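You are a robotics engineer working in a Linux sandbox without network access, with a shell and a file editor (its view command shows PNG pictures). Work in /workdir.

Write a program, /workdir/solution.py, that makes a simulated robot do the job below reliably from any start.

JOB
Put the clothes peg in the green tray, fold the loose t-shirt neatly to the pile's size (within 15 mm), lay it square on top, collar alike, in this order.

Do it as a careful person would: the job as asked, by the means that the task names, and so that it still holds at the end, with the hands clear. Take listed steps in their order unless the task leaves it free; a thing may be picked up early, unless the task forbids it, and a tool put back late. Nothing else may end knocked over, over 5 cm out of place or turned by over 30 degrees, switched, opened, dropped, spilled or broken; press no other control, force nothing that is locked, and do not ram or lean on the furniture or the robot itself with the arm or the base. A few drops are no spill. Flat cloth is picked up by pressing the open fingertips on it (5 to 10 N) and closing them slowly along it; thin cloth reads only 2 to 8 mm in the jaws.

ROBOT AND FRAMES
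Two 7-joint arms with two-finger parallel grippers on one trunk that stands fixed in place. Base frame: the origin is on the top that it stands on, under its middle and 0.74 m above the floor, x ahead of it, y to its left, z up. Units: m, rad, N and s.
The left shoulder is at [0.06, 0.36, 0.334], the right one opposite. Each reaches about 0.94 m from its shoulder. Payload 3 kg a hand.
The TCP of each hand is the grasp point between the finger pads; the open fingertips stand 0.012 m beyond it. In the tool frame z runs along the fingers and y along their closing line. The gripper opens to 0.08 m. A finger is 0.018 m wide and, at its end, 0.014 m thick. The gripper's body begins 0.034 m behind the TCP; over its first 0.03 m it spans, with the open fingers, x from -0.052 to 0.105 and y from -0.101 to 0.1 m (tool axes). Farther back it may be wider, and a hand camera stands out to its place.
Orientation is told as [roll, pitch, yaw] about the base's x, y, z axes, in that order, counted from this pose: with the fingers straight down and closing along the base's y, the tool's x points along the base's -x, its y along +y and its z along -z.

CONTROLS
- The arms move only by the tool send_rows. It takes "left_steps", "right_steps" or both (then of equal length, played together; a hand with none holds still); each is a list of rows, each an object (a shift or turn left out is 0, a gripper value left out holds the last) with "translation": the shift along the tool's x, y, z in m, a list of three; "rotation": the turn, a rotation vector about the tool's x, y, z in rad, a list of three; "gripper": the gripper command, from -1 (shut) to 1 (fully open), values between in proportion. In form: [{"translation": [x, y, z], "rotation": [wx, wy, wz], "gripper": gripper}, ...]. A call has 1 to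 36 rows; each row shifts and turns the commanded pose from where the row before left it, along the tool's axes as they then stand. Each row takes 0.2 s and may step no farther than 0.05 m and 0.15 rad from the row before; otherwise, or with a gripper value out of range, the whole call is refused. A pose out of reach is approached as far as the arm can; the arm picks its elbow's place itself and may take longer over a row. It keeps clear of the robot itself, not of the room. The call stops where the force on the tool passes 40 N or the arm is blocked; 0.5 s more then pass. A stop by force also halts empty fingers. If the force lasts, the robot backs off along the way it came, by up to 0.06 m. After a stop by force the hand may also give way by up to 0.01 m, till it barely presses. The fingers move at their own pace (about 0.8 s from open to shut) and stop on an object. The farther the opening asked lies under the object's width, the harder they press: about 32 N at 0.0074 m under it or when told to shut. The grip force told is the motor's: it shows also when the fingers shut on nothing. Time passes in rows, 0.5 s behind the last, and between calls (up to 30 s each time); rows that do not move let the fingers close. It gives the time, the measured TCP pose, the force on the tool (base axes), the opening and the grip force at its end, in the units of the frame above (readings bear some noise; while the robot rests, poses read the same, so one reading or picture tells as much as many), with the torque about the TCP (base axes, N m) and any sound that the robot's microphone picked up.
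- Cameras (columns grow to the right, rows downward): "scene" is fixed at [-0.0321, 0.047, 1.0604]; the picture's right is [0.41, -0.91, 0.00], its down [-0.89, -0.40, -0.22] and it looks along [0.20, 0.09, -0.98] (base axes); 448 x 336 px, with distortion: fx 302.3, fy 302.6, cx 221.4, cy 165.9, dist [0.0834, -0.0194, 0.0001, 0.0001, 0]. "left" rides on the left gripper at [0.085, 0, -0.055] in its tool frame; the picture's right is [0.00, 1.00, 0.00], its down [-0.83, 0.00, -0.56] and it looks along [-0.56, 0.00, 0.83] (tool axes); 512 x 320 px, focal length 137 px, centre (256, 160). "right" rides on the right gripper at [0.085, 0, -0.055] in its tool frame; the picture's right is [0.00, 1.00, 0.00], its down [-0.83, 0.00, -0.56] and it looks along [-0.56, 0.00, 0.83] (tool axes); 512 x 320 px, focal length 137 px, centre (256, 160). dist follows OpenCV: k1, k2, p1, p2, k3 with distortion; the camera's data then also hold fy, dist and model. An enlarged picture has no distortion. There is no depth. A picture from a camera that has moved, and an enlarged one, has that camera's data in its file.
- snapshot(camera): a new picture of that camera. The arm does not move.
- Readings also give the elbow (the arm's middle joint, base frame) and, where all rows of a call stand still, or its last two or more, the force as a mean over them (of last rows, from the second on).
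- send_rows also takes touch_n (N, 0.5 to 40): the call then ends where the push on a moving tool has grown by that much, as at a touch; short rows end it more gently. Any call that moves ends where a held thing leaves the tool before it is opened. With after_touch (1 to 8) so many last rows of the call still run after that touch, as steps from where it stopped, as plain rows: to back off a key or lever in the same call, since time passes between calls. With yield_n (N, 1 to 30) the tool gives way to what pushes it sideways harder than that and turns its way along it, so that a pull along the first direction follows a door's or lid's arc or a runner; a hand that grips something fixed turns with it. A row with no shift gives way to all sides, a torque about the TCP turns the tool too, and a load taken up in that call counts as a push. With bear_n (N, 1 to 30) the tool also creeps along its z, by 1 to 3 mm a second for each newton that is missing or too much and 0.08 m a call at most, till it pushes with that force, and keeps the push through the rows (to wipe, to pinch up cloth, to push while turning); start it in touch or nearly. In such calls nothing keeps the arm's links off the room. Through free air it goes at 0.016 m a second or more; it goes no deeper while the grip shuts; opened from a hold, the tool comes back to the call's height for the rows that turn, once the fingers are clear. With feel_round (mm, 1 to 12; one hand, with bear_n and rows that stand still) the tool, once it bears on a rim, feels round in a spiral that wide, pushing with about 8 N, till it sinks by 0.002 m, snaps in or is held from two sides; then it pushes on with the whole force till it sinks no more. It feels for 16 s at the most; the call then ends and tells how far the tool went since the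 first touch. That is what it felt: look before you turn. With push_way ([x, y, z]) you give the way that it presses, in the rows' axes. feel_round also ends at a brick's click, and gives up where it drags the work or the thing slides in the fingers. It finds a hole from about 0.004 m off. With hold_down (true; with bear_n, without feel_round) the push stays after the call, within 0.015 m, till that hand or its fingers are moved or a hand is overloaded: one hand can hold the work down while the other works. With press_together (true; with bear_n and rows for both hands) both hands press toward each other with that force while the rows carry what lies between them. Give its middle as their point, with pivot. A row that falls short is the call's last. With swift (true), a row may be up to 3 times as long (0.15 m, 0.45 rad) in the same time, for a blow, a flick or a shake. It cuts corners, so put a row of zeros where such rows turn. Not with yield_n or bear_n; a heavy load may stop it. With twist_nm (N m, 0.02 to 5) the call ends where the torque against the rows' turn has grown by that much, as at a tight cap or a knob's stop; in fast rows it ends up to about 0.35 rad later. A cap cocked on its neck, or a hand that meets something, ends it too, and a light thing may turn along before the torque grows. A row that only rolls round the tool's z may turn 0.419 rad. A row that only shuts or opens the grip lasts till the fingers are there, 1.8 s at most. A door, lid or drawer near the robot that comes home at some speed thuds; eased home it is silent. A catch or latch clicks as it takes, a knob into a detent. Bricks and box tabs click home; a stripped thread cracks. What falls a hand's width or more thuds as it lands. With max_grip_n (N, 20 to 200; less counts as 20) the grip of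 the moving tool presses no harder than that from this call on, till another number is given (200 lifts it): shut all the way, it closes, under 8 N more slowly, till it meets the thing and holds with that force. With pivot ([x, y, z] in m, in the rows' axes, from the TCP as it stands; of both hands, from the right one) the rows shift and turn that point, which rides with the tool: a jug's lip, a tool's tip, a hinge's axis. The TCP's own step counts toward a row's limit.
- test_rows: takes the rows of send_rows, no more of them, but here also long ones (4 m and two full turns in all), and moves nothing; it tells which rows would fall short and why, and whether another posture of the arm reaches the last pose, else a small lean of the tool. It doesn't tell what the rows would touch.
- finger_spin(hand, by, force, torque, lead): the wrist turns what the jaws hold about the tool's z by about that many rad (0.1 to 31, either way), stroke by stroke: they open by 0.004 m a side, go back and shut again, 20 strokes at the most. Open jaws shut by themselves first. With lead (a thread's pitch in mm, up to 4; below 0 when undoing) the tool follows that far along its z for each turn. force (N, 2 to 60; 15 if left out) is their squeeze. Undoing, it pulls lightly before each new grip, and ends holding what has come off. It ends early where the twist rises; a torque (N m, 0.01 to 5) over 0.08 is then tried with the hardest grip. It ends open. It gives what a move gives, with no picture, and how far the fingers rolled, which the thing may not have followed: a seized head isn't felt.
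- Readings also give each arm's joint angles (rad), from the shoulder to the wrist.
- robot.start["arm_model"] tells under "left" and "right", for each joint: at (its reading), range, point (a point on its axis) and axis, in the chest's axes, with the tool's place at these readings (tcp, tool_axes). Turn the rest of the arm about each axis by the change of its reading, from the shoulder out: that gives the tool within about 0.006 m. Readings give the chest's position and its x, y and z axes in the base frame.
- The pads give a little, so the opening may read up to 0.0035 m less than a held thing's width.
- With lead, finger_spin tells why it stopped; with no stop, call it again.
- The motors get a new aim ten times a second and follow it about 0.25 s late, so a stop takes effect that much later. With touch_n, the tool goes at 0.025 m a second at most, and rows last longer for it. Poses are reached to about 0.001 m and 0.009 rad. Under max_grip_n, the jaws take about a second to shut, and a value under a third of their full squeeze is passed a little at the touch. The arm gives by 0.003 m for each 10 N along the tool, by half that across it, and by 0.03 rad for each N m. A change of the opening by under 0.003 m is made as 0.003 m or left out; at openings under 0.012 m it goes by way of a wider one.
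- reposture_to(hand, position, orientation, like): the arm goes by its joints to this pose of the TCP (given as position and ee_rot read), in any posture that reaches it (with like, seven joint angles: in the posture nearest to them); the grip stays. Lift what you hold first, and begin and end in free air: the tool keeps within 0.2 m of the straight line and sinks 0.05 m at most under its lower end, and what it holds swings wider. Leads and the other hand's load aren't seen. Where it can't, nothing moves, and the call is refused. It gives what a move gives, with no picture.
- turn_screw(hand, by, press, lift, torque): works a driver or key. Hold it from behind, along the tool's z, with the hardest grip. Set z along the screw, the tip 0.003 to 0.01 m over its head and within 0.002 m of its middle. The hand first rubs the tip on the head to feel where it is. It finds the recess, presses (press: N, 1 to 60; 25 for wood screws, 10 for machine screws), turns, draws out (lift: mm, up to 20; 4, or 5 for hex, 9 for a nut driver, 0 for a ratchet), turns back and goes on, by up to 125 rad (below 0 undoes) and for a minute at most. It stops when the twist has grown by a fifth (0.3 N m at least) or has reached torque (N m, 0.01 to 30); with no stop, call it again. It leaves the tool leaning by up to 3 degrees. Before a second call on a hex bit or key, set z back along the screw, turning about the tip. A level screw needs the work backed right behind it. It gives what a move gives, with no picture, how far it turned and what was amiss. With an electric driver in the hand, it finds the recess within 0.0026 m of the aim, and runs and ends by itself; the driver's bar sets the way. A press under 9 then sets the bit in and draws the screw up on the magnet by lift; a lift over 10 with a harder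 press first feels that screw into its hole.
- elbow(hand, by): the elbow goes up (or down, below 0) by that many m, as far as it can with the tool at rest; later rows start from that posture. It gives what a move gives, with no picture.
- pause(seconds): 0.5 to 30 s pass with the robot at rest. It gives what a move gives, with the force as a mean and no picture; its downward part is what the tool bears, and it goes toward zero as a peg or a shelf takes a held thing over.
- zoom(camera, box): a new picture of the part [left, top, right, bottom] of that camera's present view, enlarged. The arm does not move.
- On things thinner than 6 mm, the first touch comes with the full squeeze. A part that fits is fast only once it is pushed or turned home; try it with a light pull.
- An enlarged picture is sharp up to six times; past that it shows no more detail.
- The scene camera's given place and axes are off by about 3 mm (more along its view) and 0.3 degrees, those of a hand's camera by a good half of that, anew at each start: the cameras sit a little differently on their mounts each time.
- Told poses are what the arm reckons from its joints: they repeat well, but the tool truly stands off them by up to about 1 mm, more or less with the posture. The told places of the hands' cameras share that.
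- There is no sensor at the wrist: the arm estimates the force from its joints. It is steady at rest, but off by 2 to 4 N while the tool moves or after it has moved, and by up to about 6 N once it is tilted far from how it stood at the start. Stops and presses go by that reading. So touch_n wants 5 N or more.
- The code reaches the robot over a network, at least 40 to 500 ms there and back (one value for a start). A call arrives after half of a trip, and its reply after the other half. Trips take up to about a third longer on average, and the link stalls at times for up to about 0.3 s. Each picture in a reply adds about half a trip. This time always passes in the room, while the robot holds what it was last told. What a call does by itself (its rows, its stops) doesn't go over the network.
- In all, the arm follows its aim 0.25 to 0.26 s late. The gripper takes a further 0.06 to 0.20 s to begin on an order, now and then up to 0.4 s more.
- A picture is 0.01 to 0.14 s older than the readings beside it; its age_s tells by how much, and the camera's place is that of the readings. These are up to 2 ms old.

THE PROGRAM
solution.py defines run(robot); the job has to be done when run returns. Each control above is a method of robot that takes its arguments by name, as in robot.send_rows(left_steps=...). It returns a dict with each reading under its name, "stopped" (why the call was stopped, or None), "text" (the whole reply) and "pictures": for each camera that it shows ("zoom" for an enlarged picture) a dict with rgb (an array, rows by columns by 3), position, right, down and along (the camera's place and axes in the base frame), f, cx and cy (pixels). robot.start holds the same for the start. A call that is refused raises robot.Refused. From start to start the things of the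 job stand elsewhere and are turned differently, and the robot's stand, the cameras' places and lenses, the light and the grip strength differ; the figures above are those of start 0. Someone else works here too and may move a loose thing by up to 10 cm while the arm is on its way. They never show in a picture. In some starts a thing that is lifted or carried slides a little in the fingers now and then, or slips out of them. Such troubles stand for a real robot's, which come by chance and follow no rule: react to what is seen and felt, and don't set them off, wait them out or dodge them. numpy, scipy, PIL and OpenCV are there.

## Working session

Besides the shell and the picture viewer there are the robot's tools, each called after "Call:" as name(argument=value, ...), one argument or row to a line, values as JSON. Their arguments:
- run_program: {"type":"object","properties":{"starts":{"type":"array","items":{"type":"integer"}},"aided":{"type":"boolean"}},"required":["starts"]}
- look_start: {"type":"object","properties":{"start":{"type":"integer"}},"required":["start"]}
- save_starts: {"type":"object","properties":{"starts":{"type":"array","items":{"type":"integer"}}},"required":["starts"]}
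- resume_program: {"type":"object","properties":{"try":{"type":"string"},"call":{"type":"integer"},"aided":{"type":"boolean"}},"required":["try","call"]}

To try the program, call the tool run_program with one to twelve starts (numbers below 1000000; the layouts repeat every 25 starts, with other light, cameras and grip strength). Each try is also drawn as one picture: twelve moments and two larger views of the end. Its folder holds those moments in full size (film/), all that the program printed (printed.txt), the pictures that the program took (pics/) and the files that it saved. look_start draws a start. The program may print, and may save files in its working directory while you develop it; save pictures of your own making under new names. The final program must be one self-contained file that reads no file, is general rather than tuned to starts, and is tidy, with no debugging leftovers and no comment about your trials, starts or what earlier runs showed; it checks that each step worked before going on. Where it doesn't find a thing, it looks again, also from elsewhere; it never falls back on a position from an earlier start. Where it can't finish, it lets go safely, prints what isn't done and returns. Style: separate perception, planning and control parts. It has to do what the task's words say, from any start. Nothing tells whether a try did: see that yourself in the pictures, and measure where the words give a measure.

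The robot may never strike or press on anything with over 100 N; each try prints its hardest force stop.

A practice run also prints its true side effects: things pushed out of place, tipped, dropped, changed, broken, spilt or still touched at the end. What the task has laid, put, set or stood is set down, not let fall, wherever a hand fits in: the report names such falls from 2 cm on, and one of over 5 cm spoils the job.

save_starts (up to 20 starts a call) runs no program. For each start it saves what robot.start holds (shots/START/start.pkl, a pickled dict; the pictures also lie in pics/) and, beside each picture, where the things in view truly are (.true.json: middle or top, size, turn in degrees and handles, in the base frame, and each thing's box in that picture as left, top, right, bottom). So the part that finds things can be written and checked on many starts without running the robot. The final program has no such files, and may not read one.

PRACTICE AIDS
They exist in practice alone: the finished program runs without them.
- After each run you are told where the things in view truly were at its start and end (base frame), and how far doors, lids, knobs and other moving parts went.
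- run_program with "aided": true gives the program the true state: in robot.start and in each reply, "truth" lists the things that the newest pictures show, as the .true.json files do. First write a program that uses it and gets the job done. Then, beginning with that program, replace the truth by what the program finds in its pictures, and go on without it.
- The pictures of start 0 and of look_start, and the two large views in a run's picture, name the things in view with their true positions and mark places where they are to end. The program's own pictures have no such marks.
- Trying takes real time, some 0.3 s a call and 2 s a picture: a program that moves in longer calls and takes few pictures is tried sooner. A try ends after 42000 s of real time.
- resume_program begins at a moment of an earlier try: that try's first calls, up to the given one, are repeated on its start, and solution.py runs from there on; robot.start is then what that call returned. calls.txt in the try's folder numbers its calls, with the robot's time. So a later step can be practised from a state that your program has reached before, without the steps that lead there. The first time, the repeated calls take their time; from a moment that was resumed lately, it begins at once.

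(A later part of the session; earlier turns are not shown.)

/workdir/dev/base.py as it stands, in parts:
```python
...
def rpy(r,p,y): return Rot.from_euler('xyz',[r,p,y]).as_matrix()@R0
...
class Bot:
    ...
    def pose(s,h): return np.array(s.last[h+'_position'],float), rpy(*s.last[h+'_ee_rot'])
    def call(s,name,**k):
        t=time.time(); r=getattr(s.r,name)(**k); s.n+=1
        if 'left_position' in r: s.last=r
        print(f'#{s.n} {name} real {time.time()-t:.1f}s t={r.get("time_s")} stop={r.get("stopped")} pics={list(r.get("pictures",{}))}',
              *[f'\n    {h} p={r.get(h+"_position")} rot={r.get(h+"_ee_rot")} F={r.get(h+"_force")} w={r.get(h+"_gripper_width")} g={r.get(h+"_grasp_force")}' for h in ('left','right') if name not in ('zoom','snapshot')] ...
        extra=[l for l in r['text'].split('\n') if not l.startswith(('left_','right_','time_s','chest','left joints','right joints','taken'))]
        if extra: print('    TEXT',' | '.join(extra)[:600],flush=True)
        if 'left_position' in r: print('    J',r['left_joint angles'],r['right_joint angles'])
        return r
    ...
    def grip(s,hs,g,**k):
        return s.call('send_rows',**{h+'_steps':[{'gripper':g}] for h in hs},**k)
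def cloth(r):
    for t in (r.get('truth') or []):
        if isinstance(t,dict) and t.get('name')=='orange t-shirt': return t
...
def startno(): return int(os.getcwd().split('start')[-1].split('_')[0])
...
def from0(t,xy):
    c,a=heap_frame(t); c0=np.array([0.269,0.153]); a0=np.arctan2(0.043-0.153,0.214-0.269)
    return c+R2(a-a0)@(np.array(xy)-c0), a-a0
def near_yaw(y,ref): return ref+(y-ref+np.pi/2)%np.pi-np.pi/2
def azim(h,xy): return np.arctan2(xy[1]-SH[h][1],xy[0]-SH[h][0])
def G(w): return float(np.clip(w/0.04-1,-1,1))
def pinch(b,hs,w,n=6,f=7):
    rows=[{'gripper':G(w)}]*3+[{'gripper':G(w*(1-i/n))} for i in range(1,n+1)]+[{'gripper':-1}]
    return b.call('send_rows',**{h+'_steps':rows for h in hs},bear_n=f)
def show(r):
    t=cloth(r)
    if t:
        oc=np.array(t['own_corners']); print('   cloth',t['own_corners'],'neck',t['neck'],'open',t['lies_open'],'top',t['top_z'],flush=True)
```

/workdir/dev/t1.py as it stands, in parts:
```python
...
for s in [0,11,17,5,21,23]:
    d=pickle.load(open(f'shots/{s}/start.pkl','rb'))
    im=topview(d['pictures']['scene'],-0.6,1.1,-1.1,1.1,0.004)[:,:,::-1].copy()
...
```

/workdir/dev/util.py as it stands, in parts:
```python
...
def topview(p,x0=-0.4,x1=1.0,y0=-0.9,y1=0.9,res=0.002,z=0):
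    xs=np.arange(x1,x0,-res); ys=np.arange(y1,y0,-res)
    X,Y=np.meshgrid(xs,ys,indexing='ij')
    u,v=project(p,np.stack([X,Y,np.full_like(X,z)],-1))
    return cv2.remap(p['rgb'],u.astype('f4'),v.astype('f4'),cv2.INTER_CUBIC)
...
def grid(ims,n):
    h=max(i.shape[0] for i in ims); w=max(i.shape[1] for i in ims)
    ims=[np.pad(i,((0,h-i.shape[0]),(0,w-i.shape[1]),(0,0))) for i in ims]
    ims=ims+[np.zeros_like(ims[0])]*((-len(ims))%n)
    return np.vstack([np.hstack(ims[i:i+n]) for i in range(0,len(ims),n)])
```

View /workdir/dev/a.png

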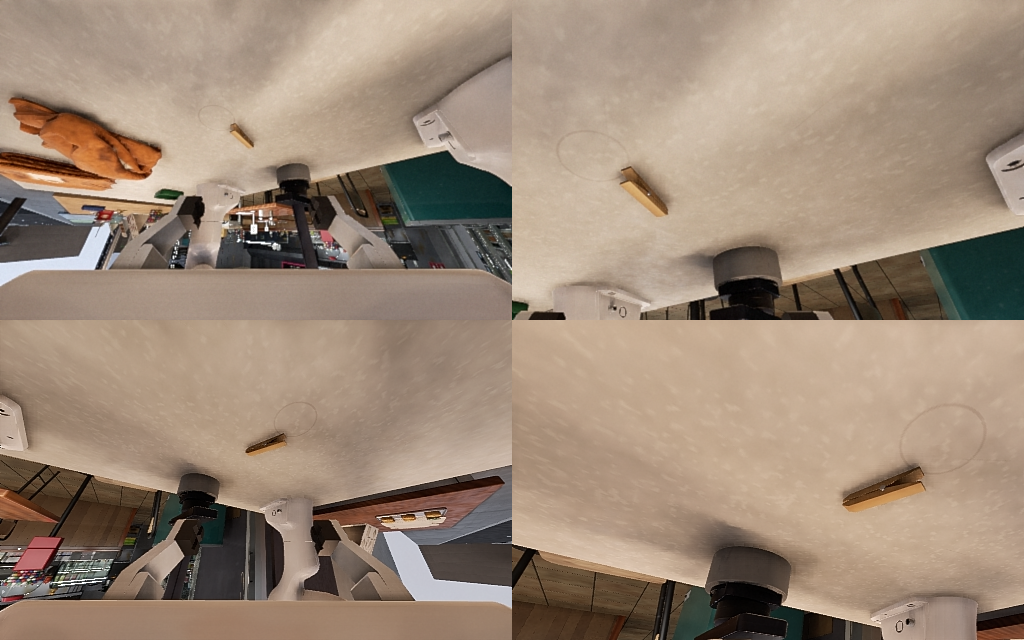

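```bash
cd /workdir; cat > dev/kin.py <<'E'
import numpy as np, pickle
from scipy.spatial.transform import Rotation as Rot
def rot(a,t):
    K=np.array([[0,-a[2],a[1]],[a[2],0,-a[0]],[-a[1],a[0],0]]); return np.eye(3)+np.sin(t)*K+(1-np.cos(t))*K@K
def fk(m,q):
    R=np.eye(3); t=np.zeros(3); pts=[];ax=[]
    for i in range(7):
        a=np.array(m['axis'][i]); a/=np.linalg.norm(a); p=np.array(m['point'][i])
        pts.append(R@p+t); ax.append(R@a)
        Ri=rot(a,q[i]-m['at'][i]); t=t+R@(p-Ri@p); R=R@Ri
    o=np.array([0,0,0.334])
    return np.array(pts)+o,np.array(ax),R@np.array(m['tcp'])+t+o,R@np.array(m['tool_axes']).T
if __name__=='__main__':
    for s in range(25):
        d=pickle.load(open(f'shots/{s}/start.pkl','rb'))
        print(s,d['left_joint angles'],d['right_joint angles'])
    for h in ('left','right'):
        m=d['arm_model'][h]
        for a in fk(m,np.zeros(7)): print(a.round(4))
E
python3 dev/kin.py
cat > dev/t3.py <<'E'
import sys; sys.path.insert(0,'dev')
from util import *
ims=[]
for s in [0,17,5,21,23,1]:
    d=pickle.load(open(f'shots/{s}/start.pkl','rb'))
    for c in ('scene','left','right'):
        p=d['pictures'][c]
        im=topview(p,-0.6,1.4,-1.3,1.3,0.005)[:,:,::-1].copy()
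        for x in np.arange(-0.6,1.4,0.2):
            for y in np.arange(-1.2,1.3,0.2):
                cv2.circle(im,(int((1.3-y)/.005),int((1.4-x)/.005)),1 if abs(x)+abs(y)>.01 else 4,(255,0,0),-1)
        cv2.putText(im,str(s),(5,20),0,0.7,(0,255,255),2)
        if s in (0,5,21): ims.append(im)
cv2.imwrite('dev/a.png',grid(ims,3))
E
python3 dev/t3.py
```

```text
0 [-0.403, -0.754, -0.017, 2.669, -0.012, 1.227, -0.412] [0.658, 0.386, 0.077, 1.681, -0.031, 1.077, 0.744]
1 [0.607, 0.394, 0.003, 1.696, -0.002, 1.051, 0.609] [-0.435, -0.468, -0.002, 2.555, 0.0, 1.054, -0.435]
2 [-0.515, -0.614, 0.084, 2.831, 0.059, 0.923, -0.485] [0.461, 0.586, 0.093, 1.414, -0.058, 1.143, 0.562]
3 [-0.436, -0.506, 0.019, 2.496, 0.01, 1.152, -0.422] [0.613, 0.36, 0.052, 1.658, -0.021, 1.124, 0.67]
4 [0.656, 0.482, 0.079, 1.529, -0.04, 1.133, 0.742] [-0.213, -0.798, 0.084, 2.847, 0.068, 1.093, -0.187]
5 [-0.463, -1.025, 0.11, 2.854, 0.096, 1.309, -0.433] [-0.209, 0.534, 1.131, 1.803, -0.531, 1.148, 1.098]
6 [-0.232, -0.637, 0.08, 2.815, 0.056, 0.963, -0.197] [0.585, 0.545, 0.073, 1.356, -0.04, 1.243, 0.66]
7 [-0.326, -0.353, 0.012, 2.52, 0.007, 0.974, -0.318] [0.522, 0.309, 0.108, 1.662, -0.037, 1.173, 0.639]
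8 [-0.457, -0.49, 0.017, 2.484, 0.009, 1.148, -0.447] [0.504, 0.312, 0.108, 1.688, -0.037, 1.143, 0.623]
9 [-0.335, -0.744, -0.014, 2.697, -0.01, 1.187, -0.342] [0.541, 0.304, 0.106, 1.712, -0.035, 1.127, 0.656]
10 [-0.305, -0.482, -0.003, 2.482, 0.0, 1.143, -0.307] [0.559, 0.215, 0.072, 1.74, -0.017, 1.19, 0.634]
11 [-0.171, -0.859, -0.286, 2.803, -0.232, 1.187, -0.271] [0.635, 0.478, 0.082, 1.525, -0.04, 1.14, 0.726]
12 [-0.344, -0.379, 0.01, 2.52, 0.003, 0.998, -0.337] [0.63, 0.291, 0.075, 1.613, -0.023, 1.239, 0.71]
13 [-0.543, -0.496, -0.014, 2.498, -0.007, 1.14, -0.552] [0.716, 0.246, 0.106, 1.915, -0.031, 0.983, 0.838]
14 [0.028, -0.764, -0.508, 2.864, -0.405, 1.012, -0.131] [0.642, 0.089, 0.08, 2.056, -0.009, 0.998, 0.726]
15 [0.703, 0.417, -0.047, 1.522, 0.021, 1.203, 0.653] [-0.372, -0.41, 0.03, 2.634, 0.016, 0.918, -0.353]
16 [-0.48, -0.574, -0.005, 2.574, -0.003, 1.141, -0.483] [0.607, 0.176, 0.079, 1.894, -0.016, 1.072, 0.691]
17 [0.014, -0.756, -0.517, 2.824, -0.405, 1.042, -0.162] [0.67, 0.131, 0.084, 2.0, -0.012, 1.014, 0.761]
18 [-0.639, -0.468, 0.058, 2.728, 0.033, 0.881, -0.607] [0.545, 0.552, 0.08, 1.403, -0.045, 1.189, 0.63]
19 [-0.269, -0.52, -0.021, 2.508, -0.01, 1.155, -0.283] [0.668, 0.326, 0.054, 1.831, -0.021, 0.984, 0.731]
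20 [-0.407, -0.454, -0.003, 2.482, -0.002, 1.112, -0.41] [0.679, 0.431, 0.105, 1.571, -0.047, 1.141, 0.794]
21 [0.674, 0.435, 0.075, 1.602, -0.035, 1.107, 0.757] [-0.557, -0.469, 0.017, 2.686, 0.01, 0.925, -0.546]
22 [-0.328, -0.38, -0.002, 2.391, -0.002, 1.131, -0.33] [0.62, 0.279, 0.073, 1.651, -0.021, 1.211, 0.698]
23 [0.072, 0.382, 0.824, 1.737, -0.304, 1.155, 0.984] [-0.044, -0.876, -0.103, 2.794, -0.084, 1.222, -0.08]
24 [0.644, 0.37, -0.017, 1.592, 0.007, 1.182, 0.625] [-0.152, -0.508, 0.014, 2.613, 0.009, 1.037, -0.143]
[[ 0.06    0.36    0.334 ]
 [ 0.06    0.36    0.334 ]
 [ 0.06    0.36    0.65  ]
 [ 0.1425  0.36    0.6501]
 [ 0.0601  0.36    1.034 ]
 [ 0.0601  0.36    1.034 ]
 [-0.028   0.36    1.141 ]]
[[ 0.e+00  0.e+00 -1.e+00]
 [ 0.e+00  1.e+00  0.e+00]
 [ 0.e+00  0.e+00 -1.e+00]
 [-1.e-04  1.e+00 -0.e+00]
 [-0.e+00 -0.e+00 -1.e+00]
 [-1.e-04  1.e+00 -0.e+00]
 [-0.e+00 -0.e+00 -1.e+00]]
[-0.028  0.36   1.241]
[[ 1.e+00 -2.e-04  0.e+00]
 [ 2.e-04  1.e+00  0.e+00]
 [-0.e+00 -0.e+00  1.e+00]]
[[ 0.06   -0.36    0.334 ]
 [ 0.06   -0.36    0.334 ]
 [ 0.06   -0.3599  0.65  ]
 [ 0.1426 -0.36    0.65  ]
 [ 0.0601 -0.36    1.034 ]
 [ 0.0601 -0.36    1.034 ]
 [-0.0279 -0.36    1.141 ]]
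[[ 0.e+00  0.e+00  1.e+00]
 [-1.e-04  1.e+00  0.e+00]
 [-0.e+00 -0.e+00  1.e+00]
 [-0.e+00  1.e+00  0.e+00]
 [-0.e+00  0.e+00  1.e+00]
 [ 1.e-04  1.e+00  0.e+00]
 [-2.e-04  0.e+00  1.e+00]]
[-0.0279 -0.36    1.241 ]
[[ 1.e+00  0.e+00 -2.e-04]
 [-0.e+00  1.e+00  0.e+00]
 [ 2.e-04 -0.e+00  1.e+00]]
```

View /workdir/dev/a.png

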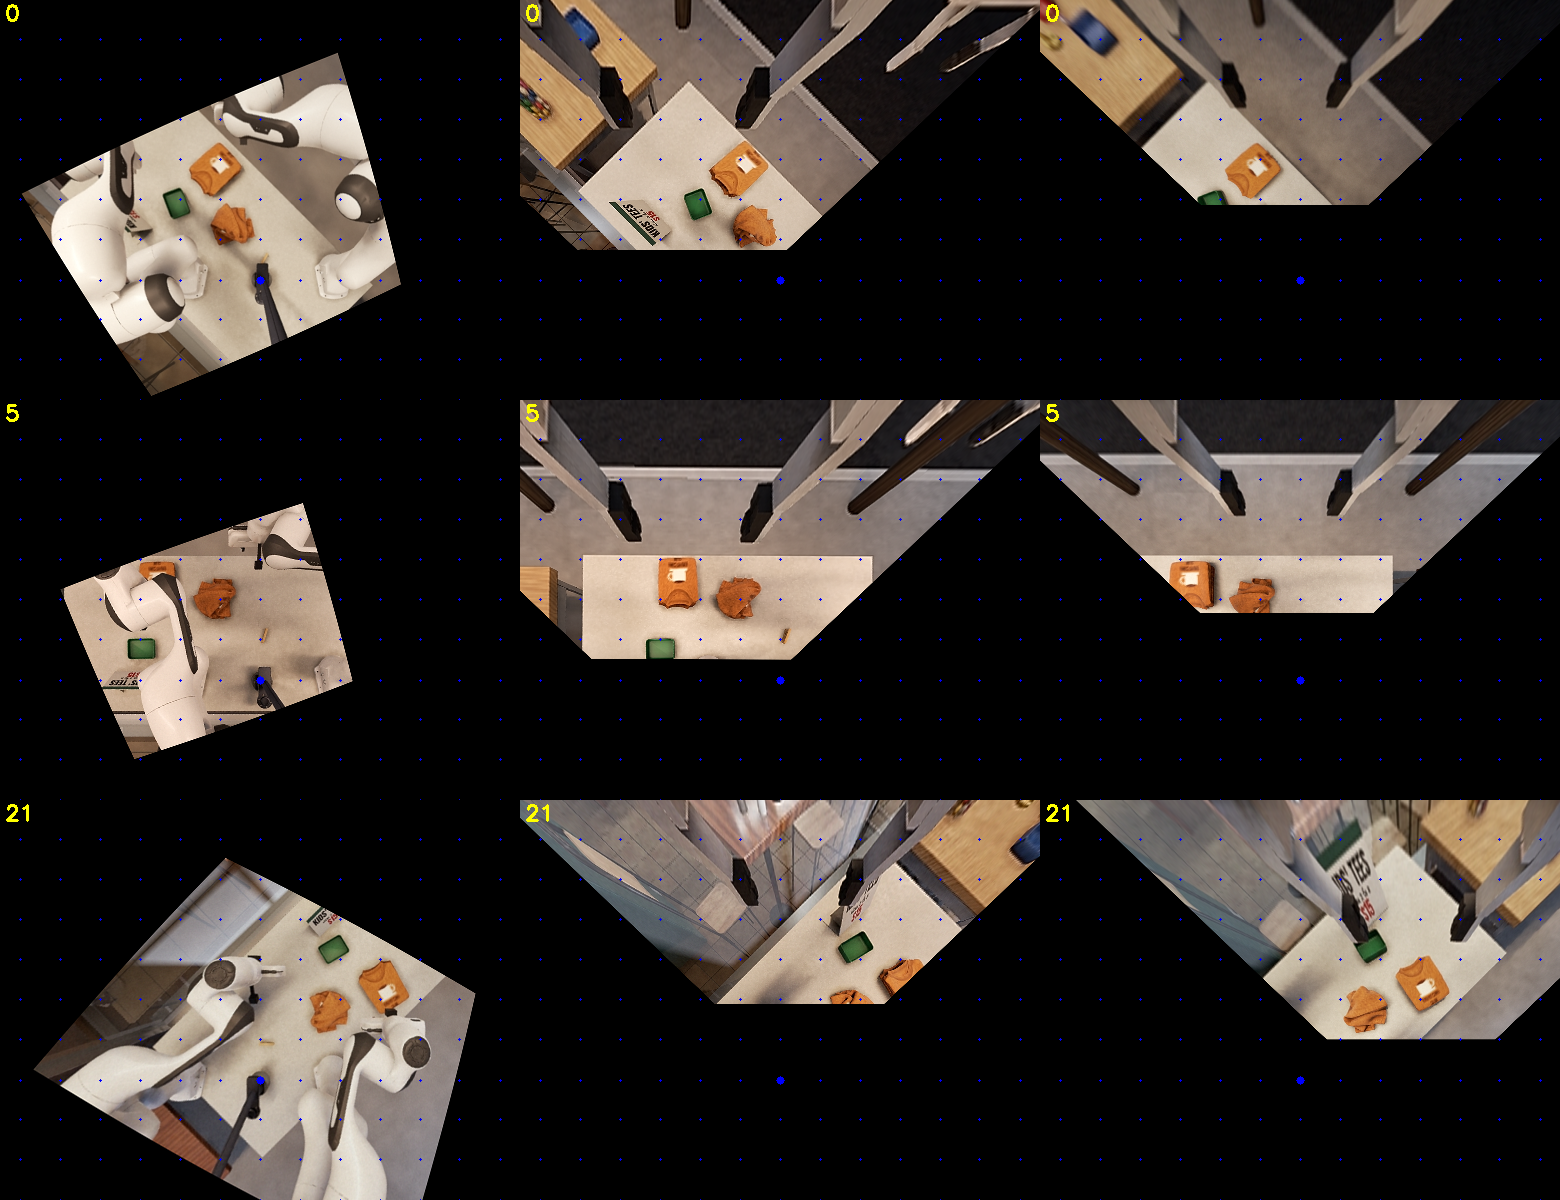

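```bash
cd /workdir; cat >> dev/base.py <<'E'
def follow(b,paths,step=0.04,turn=0.12,grip=None,**k):
    """paths: hand -> list of (pos or None, R or None); equal lengths"""
    cur={h:b.pose(h) for h in paths}; seq={h:[] for h in paths}
    for i in range(len(next(iter(paths.values())))):
        n=1; seg={}
        for h,v in paths.items():
            p,R=cur[h]; q,Q=v[i]; q=p if q is None else np.array(q,float); Q=R if Q is None else Q
            w=Rot.from_matrix(R.T@Q).as_rotvec(); seg[h]=(p,R,q,w); cur[h]=(q,Q)
            n=max(n,int(np.ceil(np.linalg.norm(q-p)/step-1e-6)),int(np.ceil(np.linalg.norm(w)/turn-1e-6)))
        for h,(p,R,q,w) in seg.items(): seq[h]+=[(p+(q-p)*j/n,R@Rot.from_rotvec(w*j/n).as_matrix()) for j in range(1,n+1)]
    rows={h:b.rows(h,v,grip.get(h) if isinstance(grip,dict) else grip) for h,v in seq.items()}
    for i in range(0,len(next(iter(rows.values()))),36):
        r=b.call('send_rows',**{h+'_steps':v[i:i+36] for h,v in rows.items()},**k)
        if r['stopped']: break
    return r
def campose(c,yaw,pitch=0.6):
    R=rpy(0,pitch,yaw); return np.array(c)-R@np.array([0.085,0,-0.055]),R
def upright(b,h,p,yaw):
    sg=1 if h=='left' else -1; a=azim(h,p)
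    b.call('reposture_to',hand=h,position=list(p),orientation=[0,0,yaw],like=[-sg*a,-0.2,0,2.2,0,1.1,-sg*(a-yaw)*-1*-1])
E
cat dev/base.py > solution.py; cat >> solution.py <<'E'
def run(robot):
    b=Bot(robot); s=startno(); v=s//25; t=cloth(robot.start)
    q,da=from0(t,(0.232,0.045)); tip,_=from0(t,(0.22,0.032)); d=tip-q
    yaw=near_yaw(np.arctan2(d[1],d[0]),azim('left',q))
    b.call('reposture_to',hand='right',position=[0.52,-0.3,0.35],orientation=[0,0,0.5],like=[0.13,-0.2,0,2.2,0,1.1,-0.37])
    follow(b,{'left':[([*q,0.15],rpy(0,0,yaw)),([*q,0.02],None)]},grip=G(0.035))
    r=pinch(b,['left'],0.035,n=4); show(r)
    X=0.42
    r=follow(b,{'left':[([*q,0.35],None),([X,0.05,0.60],rpy(0,0,-0.5)),([X,-0.02,0.58],None)]},step=0.045); show(r)
    if v%4>=2:
        r=b.call('send_rows',left_steps=[{'translation':[0,0,z]} for z in (-0.06,0.06,-0.06,0.06,0,0)],swift=True); show(r)
    end=[X,0.30,0.22] if v<4 else [X,0.34,0.08]
    r=follow(b,{'left':[([X,0.0,0.52],None),(end,None)]},step=0.03); show(r)
    c,R=campose([X,-0.12,0.36],1.2,0.35)
    r=follow(b,{'right':[(c,R)]},grip=G(0.035))
    r=b.call('snapshot',camera='right'); b.call('zoom',camera='right',box=[128,10,384,170]); r=b.call('snapshot',camera='scene'); show(r)
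    oc=np.array(cloth(r)['own_corners']); k=1 if v%2==0 else 2
    if k==1: k=int(np.argmin(oc[:2,1]))
    g=oc[k,:2]+[0,0.008]
    follow(b,{'right':[([*g,0.10],rpy(0,0,1.57 if v<4 else 0)),([*g,0.021],None)]})
    r=pinch(b,['right'],0.035,n=4); show(r)
    follow(b,{'right':[([*g,0.25],None),([0.48,-0.2,0.46],rpy(0,0,1.57 if v<4 else 0))],'left':[([X,0.26,0.3],None),([0.48,0.22,0.46],None)]})
    for i in range(9):
        r=follow(b,{'right':[([0.48,-0.2-0.0075*(i+1),0.46],None)]*2,'left':[([0.48,0.22+0.0075*(i+1),0.46],None)]*2}); show(r)
        f=(r['right_force'][1]-r['left_force'][1])/2; print('SEP',r['left_position'][1]-r['right_position'][1],f)
        if f>4: break
    yl,yr=r['left_position'][1]-0.003,r['right_position'][1]+0.003
    b.call('snapshot',camera='left'); b.call('snapshot',camera='right')
    pts=[(0.22,0.46),(0.22,0.40),(0.30,0.33),(0.56,0.06),(0.60,0.025)]
    pts=[(0.30,0.46),(0.22,0.36),(0.56,0.06),(0.60,0.025)]
    r=follow(b,{'right':[([x,yr,z],None) for x,z in pts],'left':[([x,yl,z],None) for x,z in pts]},step=0.03); show(r)
    b.grip(['left','right'],G(0.04))
    r=follow(b,{'right':[([0.6,yr,0.15],None),([0.45,-0.5,0.3],None)],'left':[([0.6,yl,0.15],None),([0.45,0.55,0.3],None)]}); show(r)
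    b.call('snapshot',camera='scene')
    c,R=campose([0.42,0.0,0.5],0.3,0.45)
    follow(b,{'right':[(c,R)]})
    r=b.call('snapshot',camera='right'); b.call('zoom',camera='right',box=[128,40,384,200]); show(r)
E
```

```text
(no output)
```

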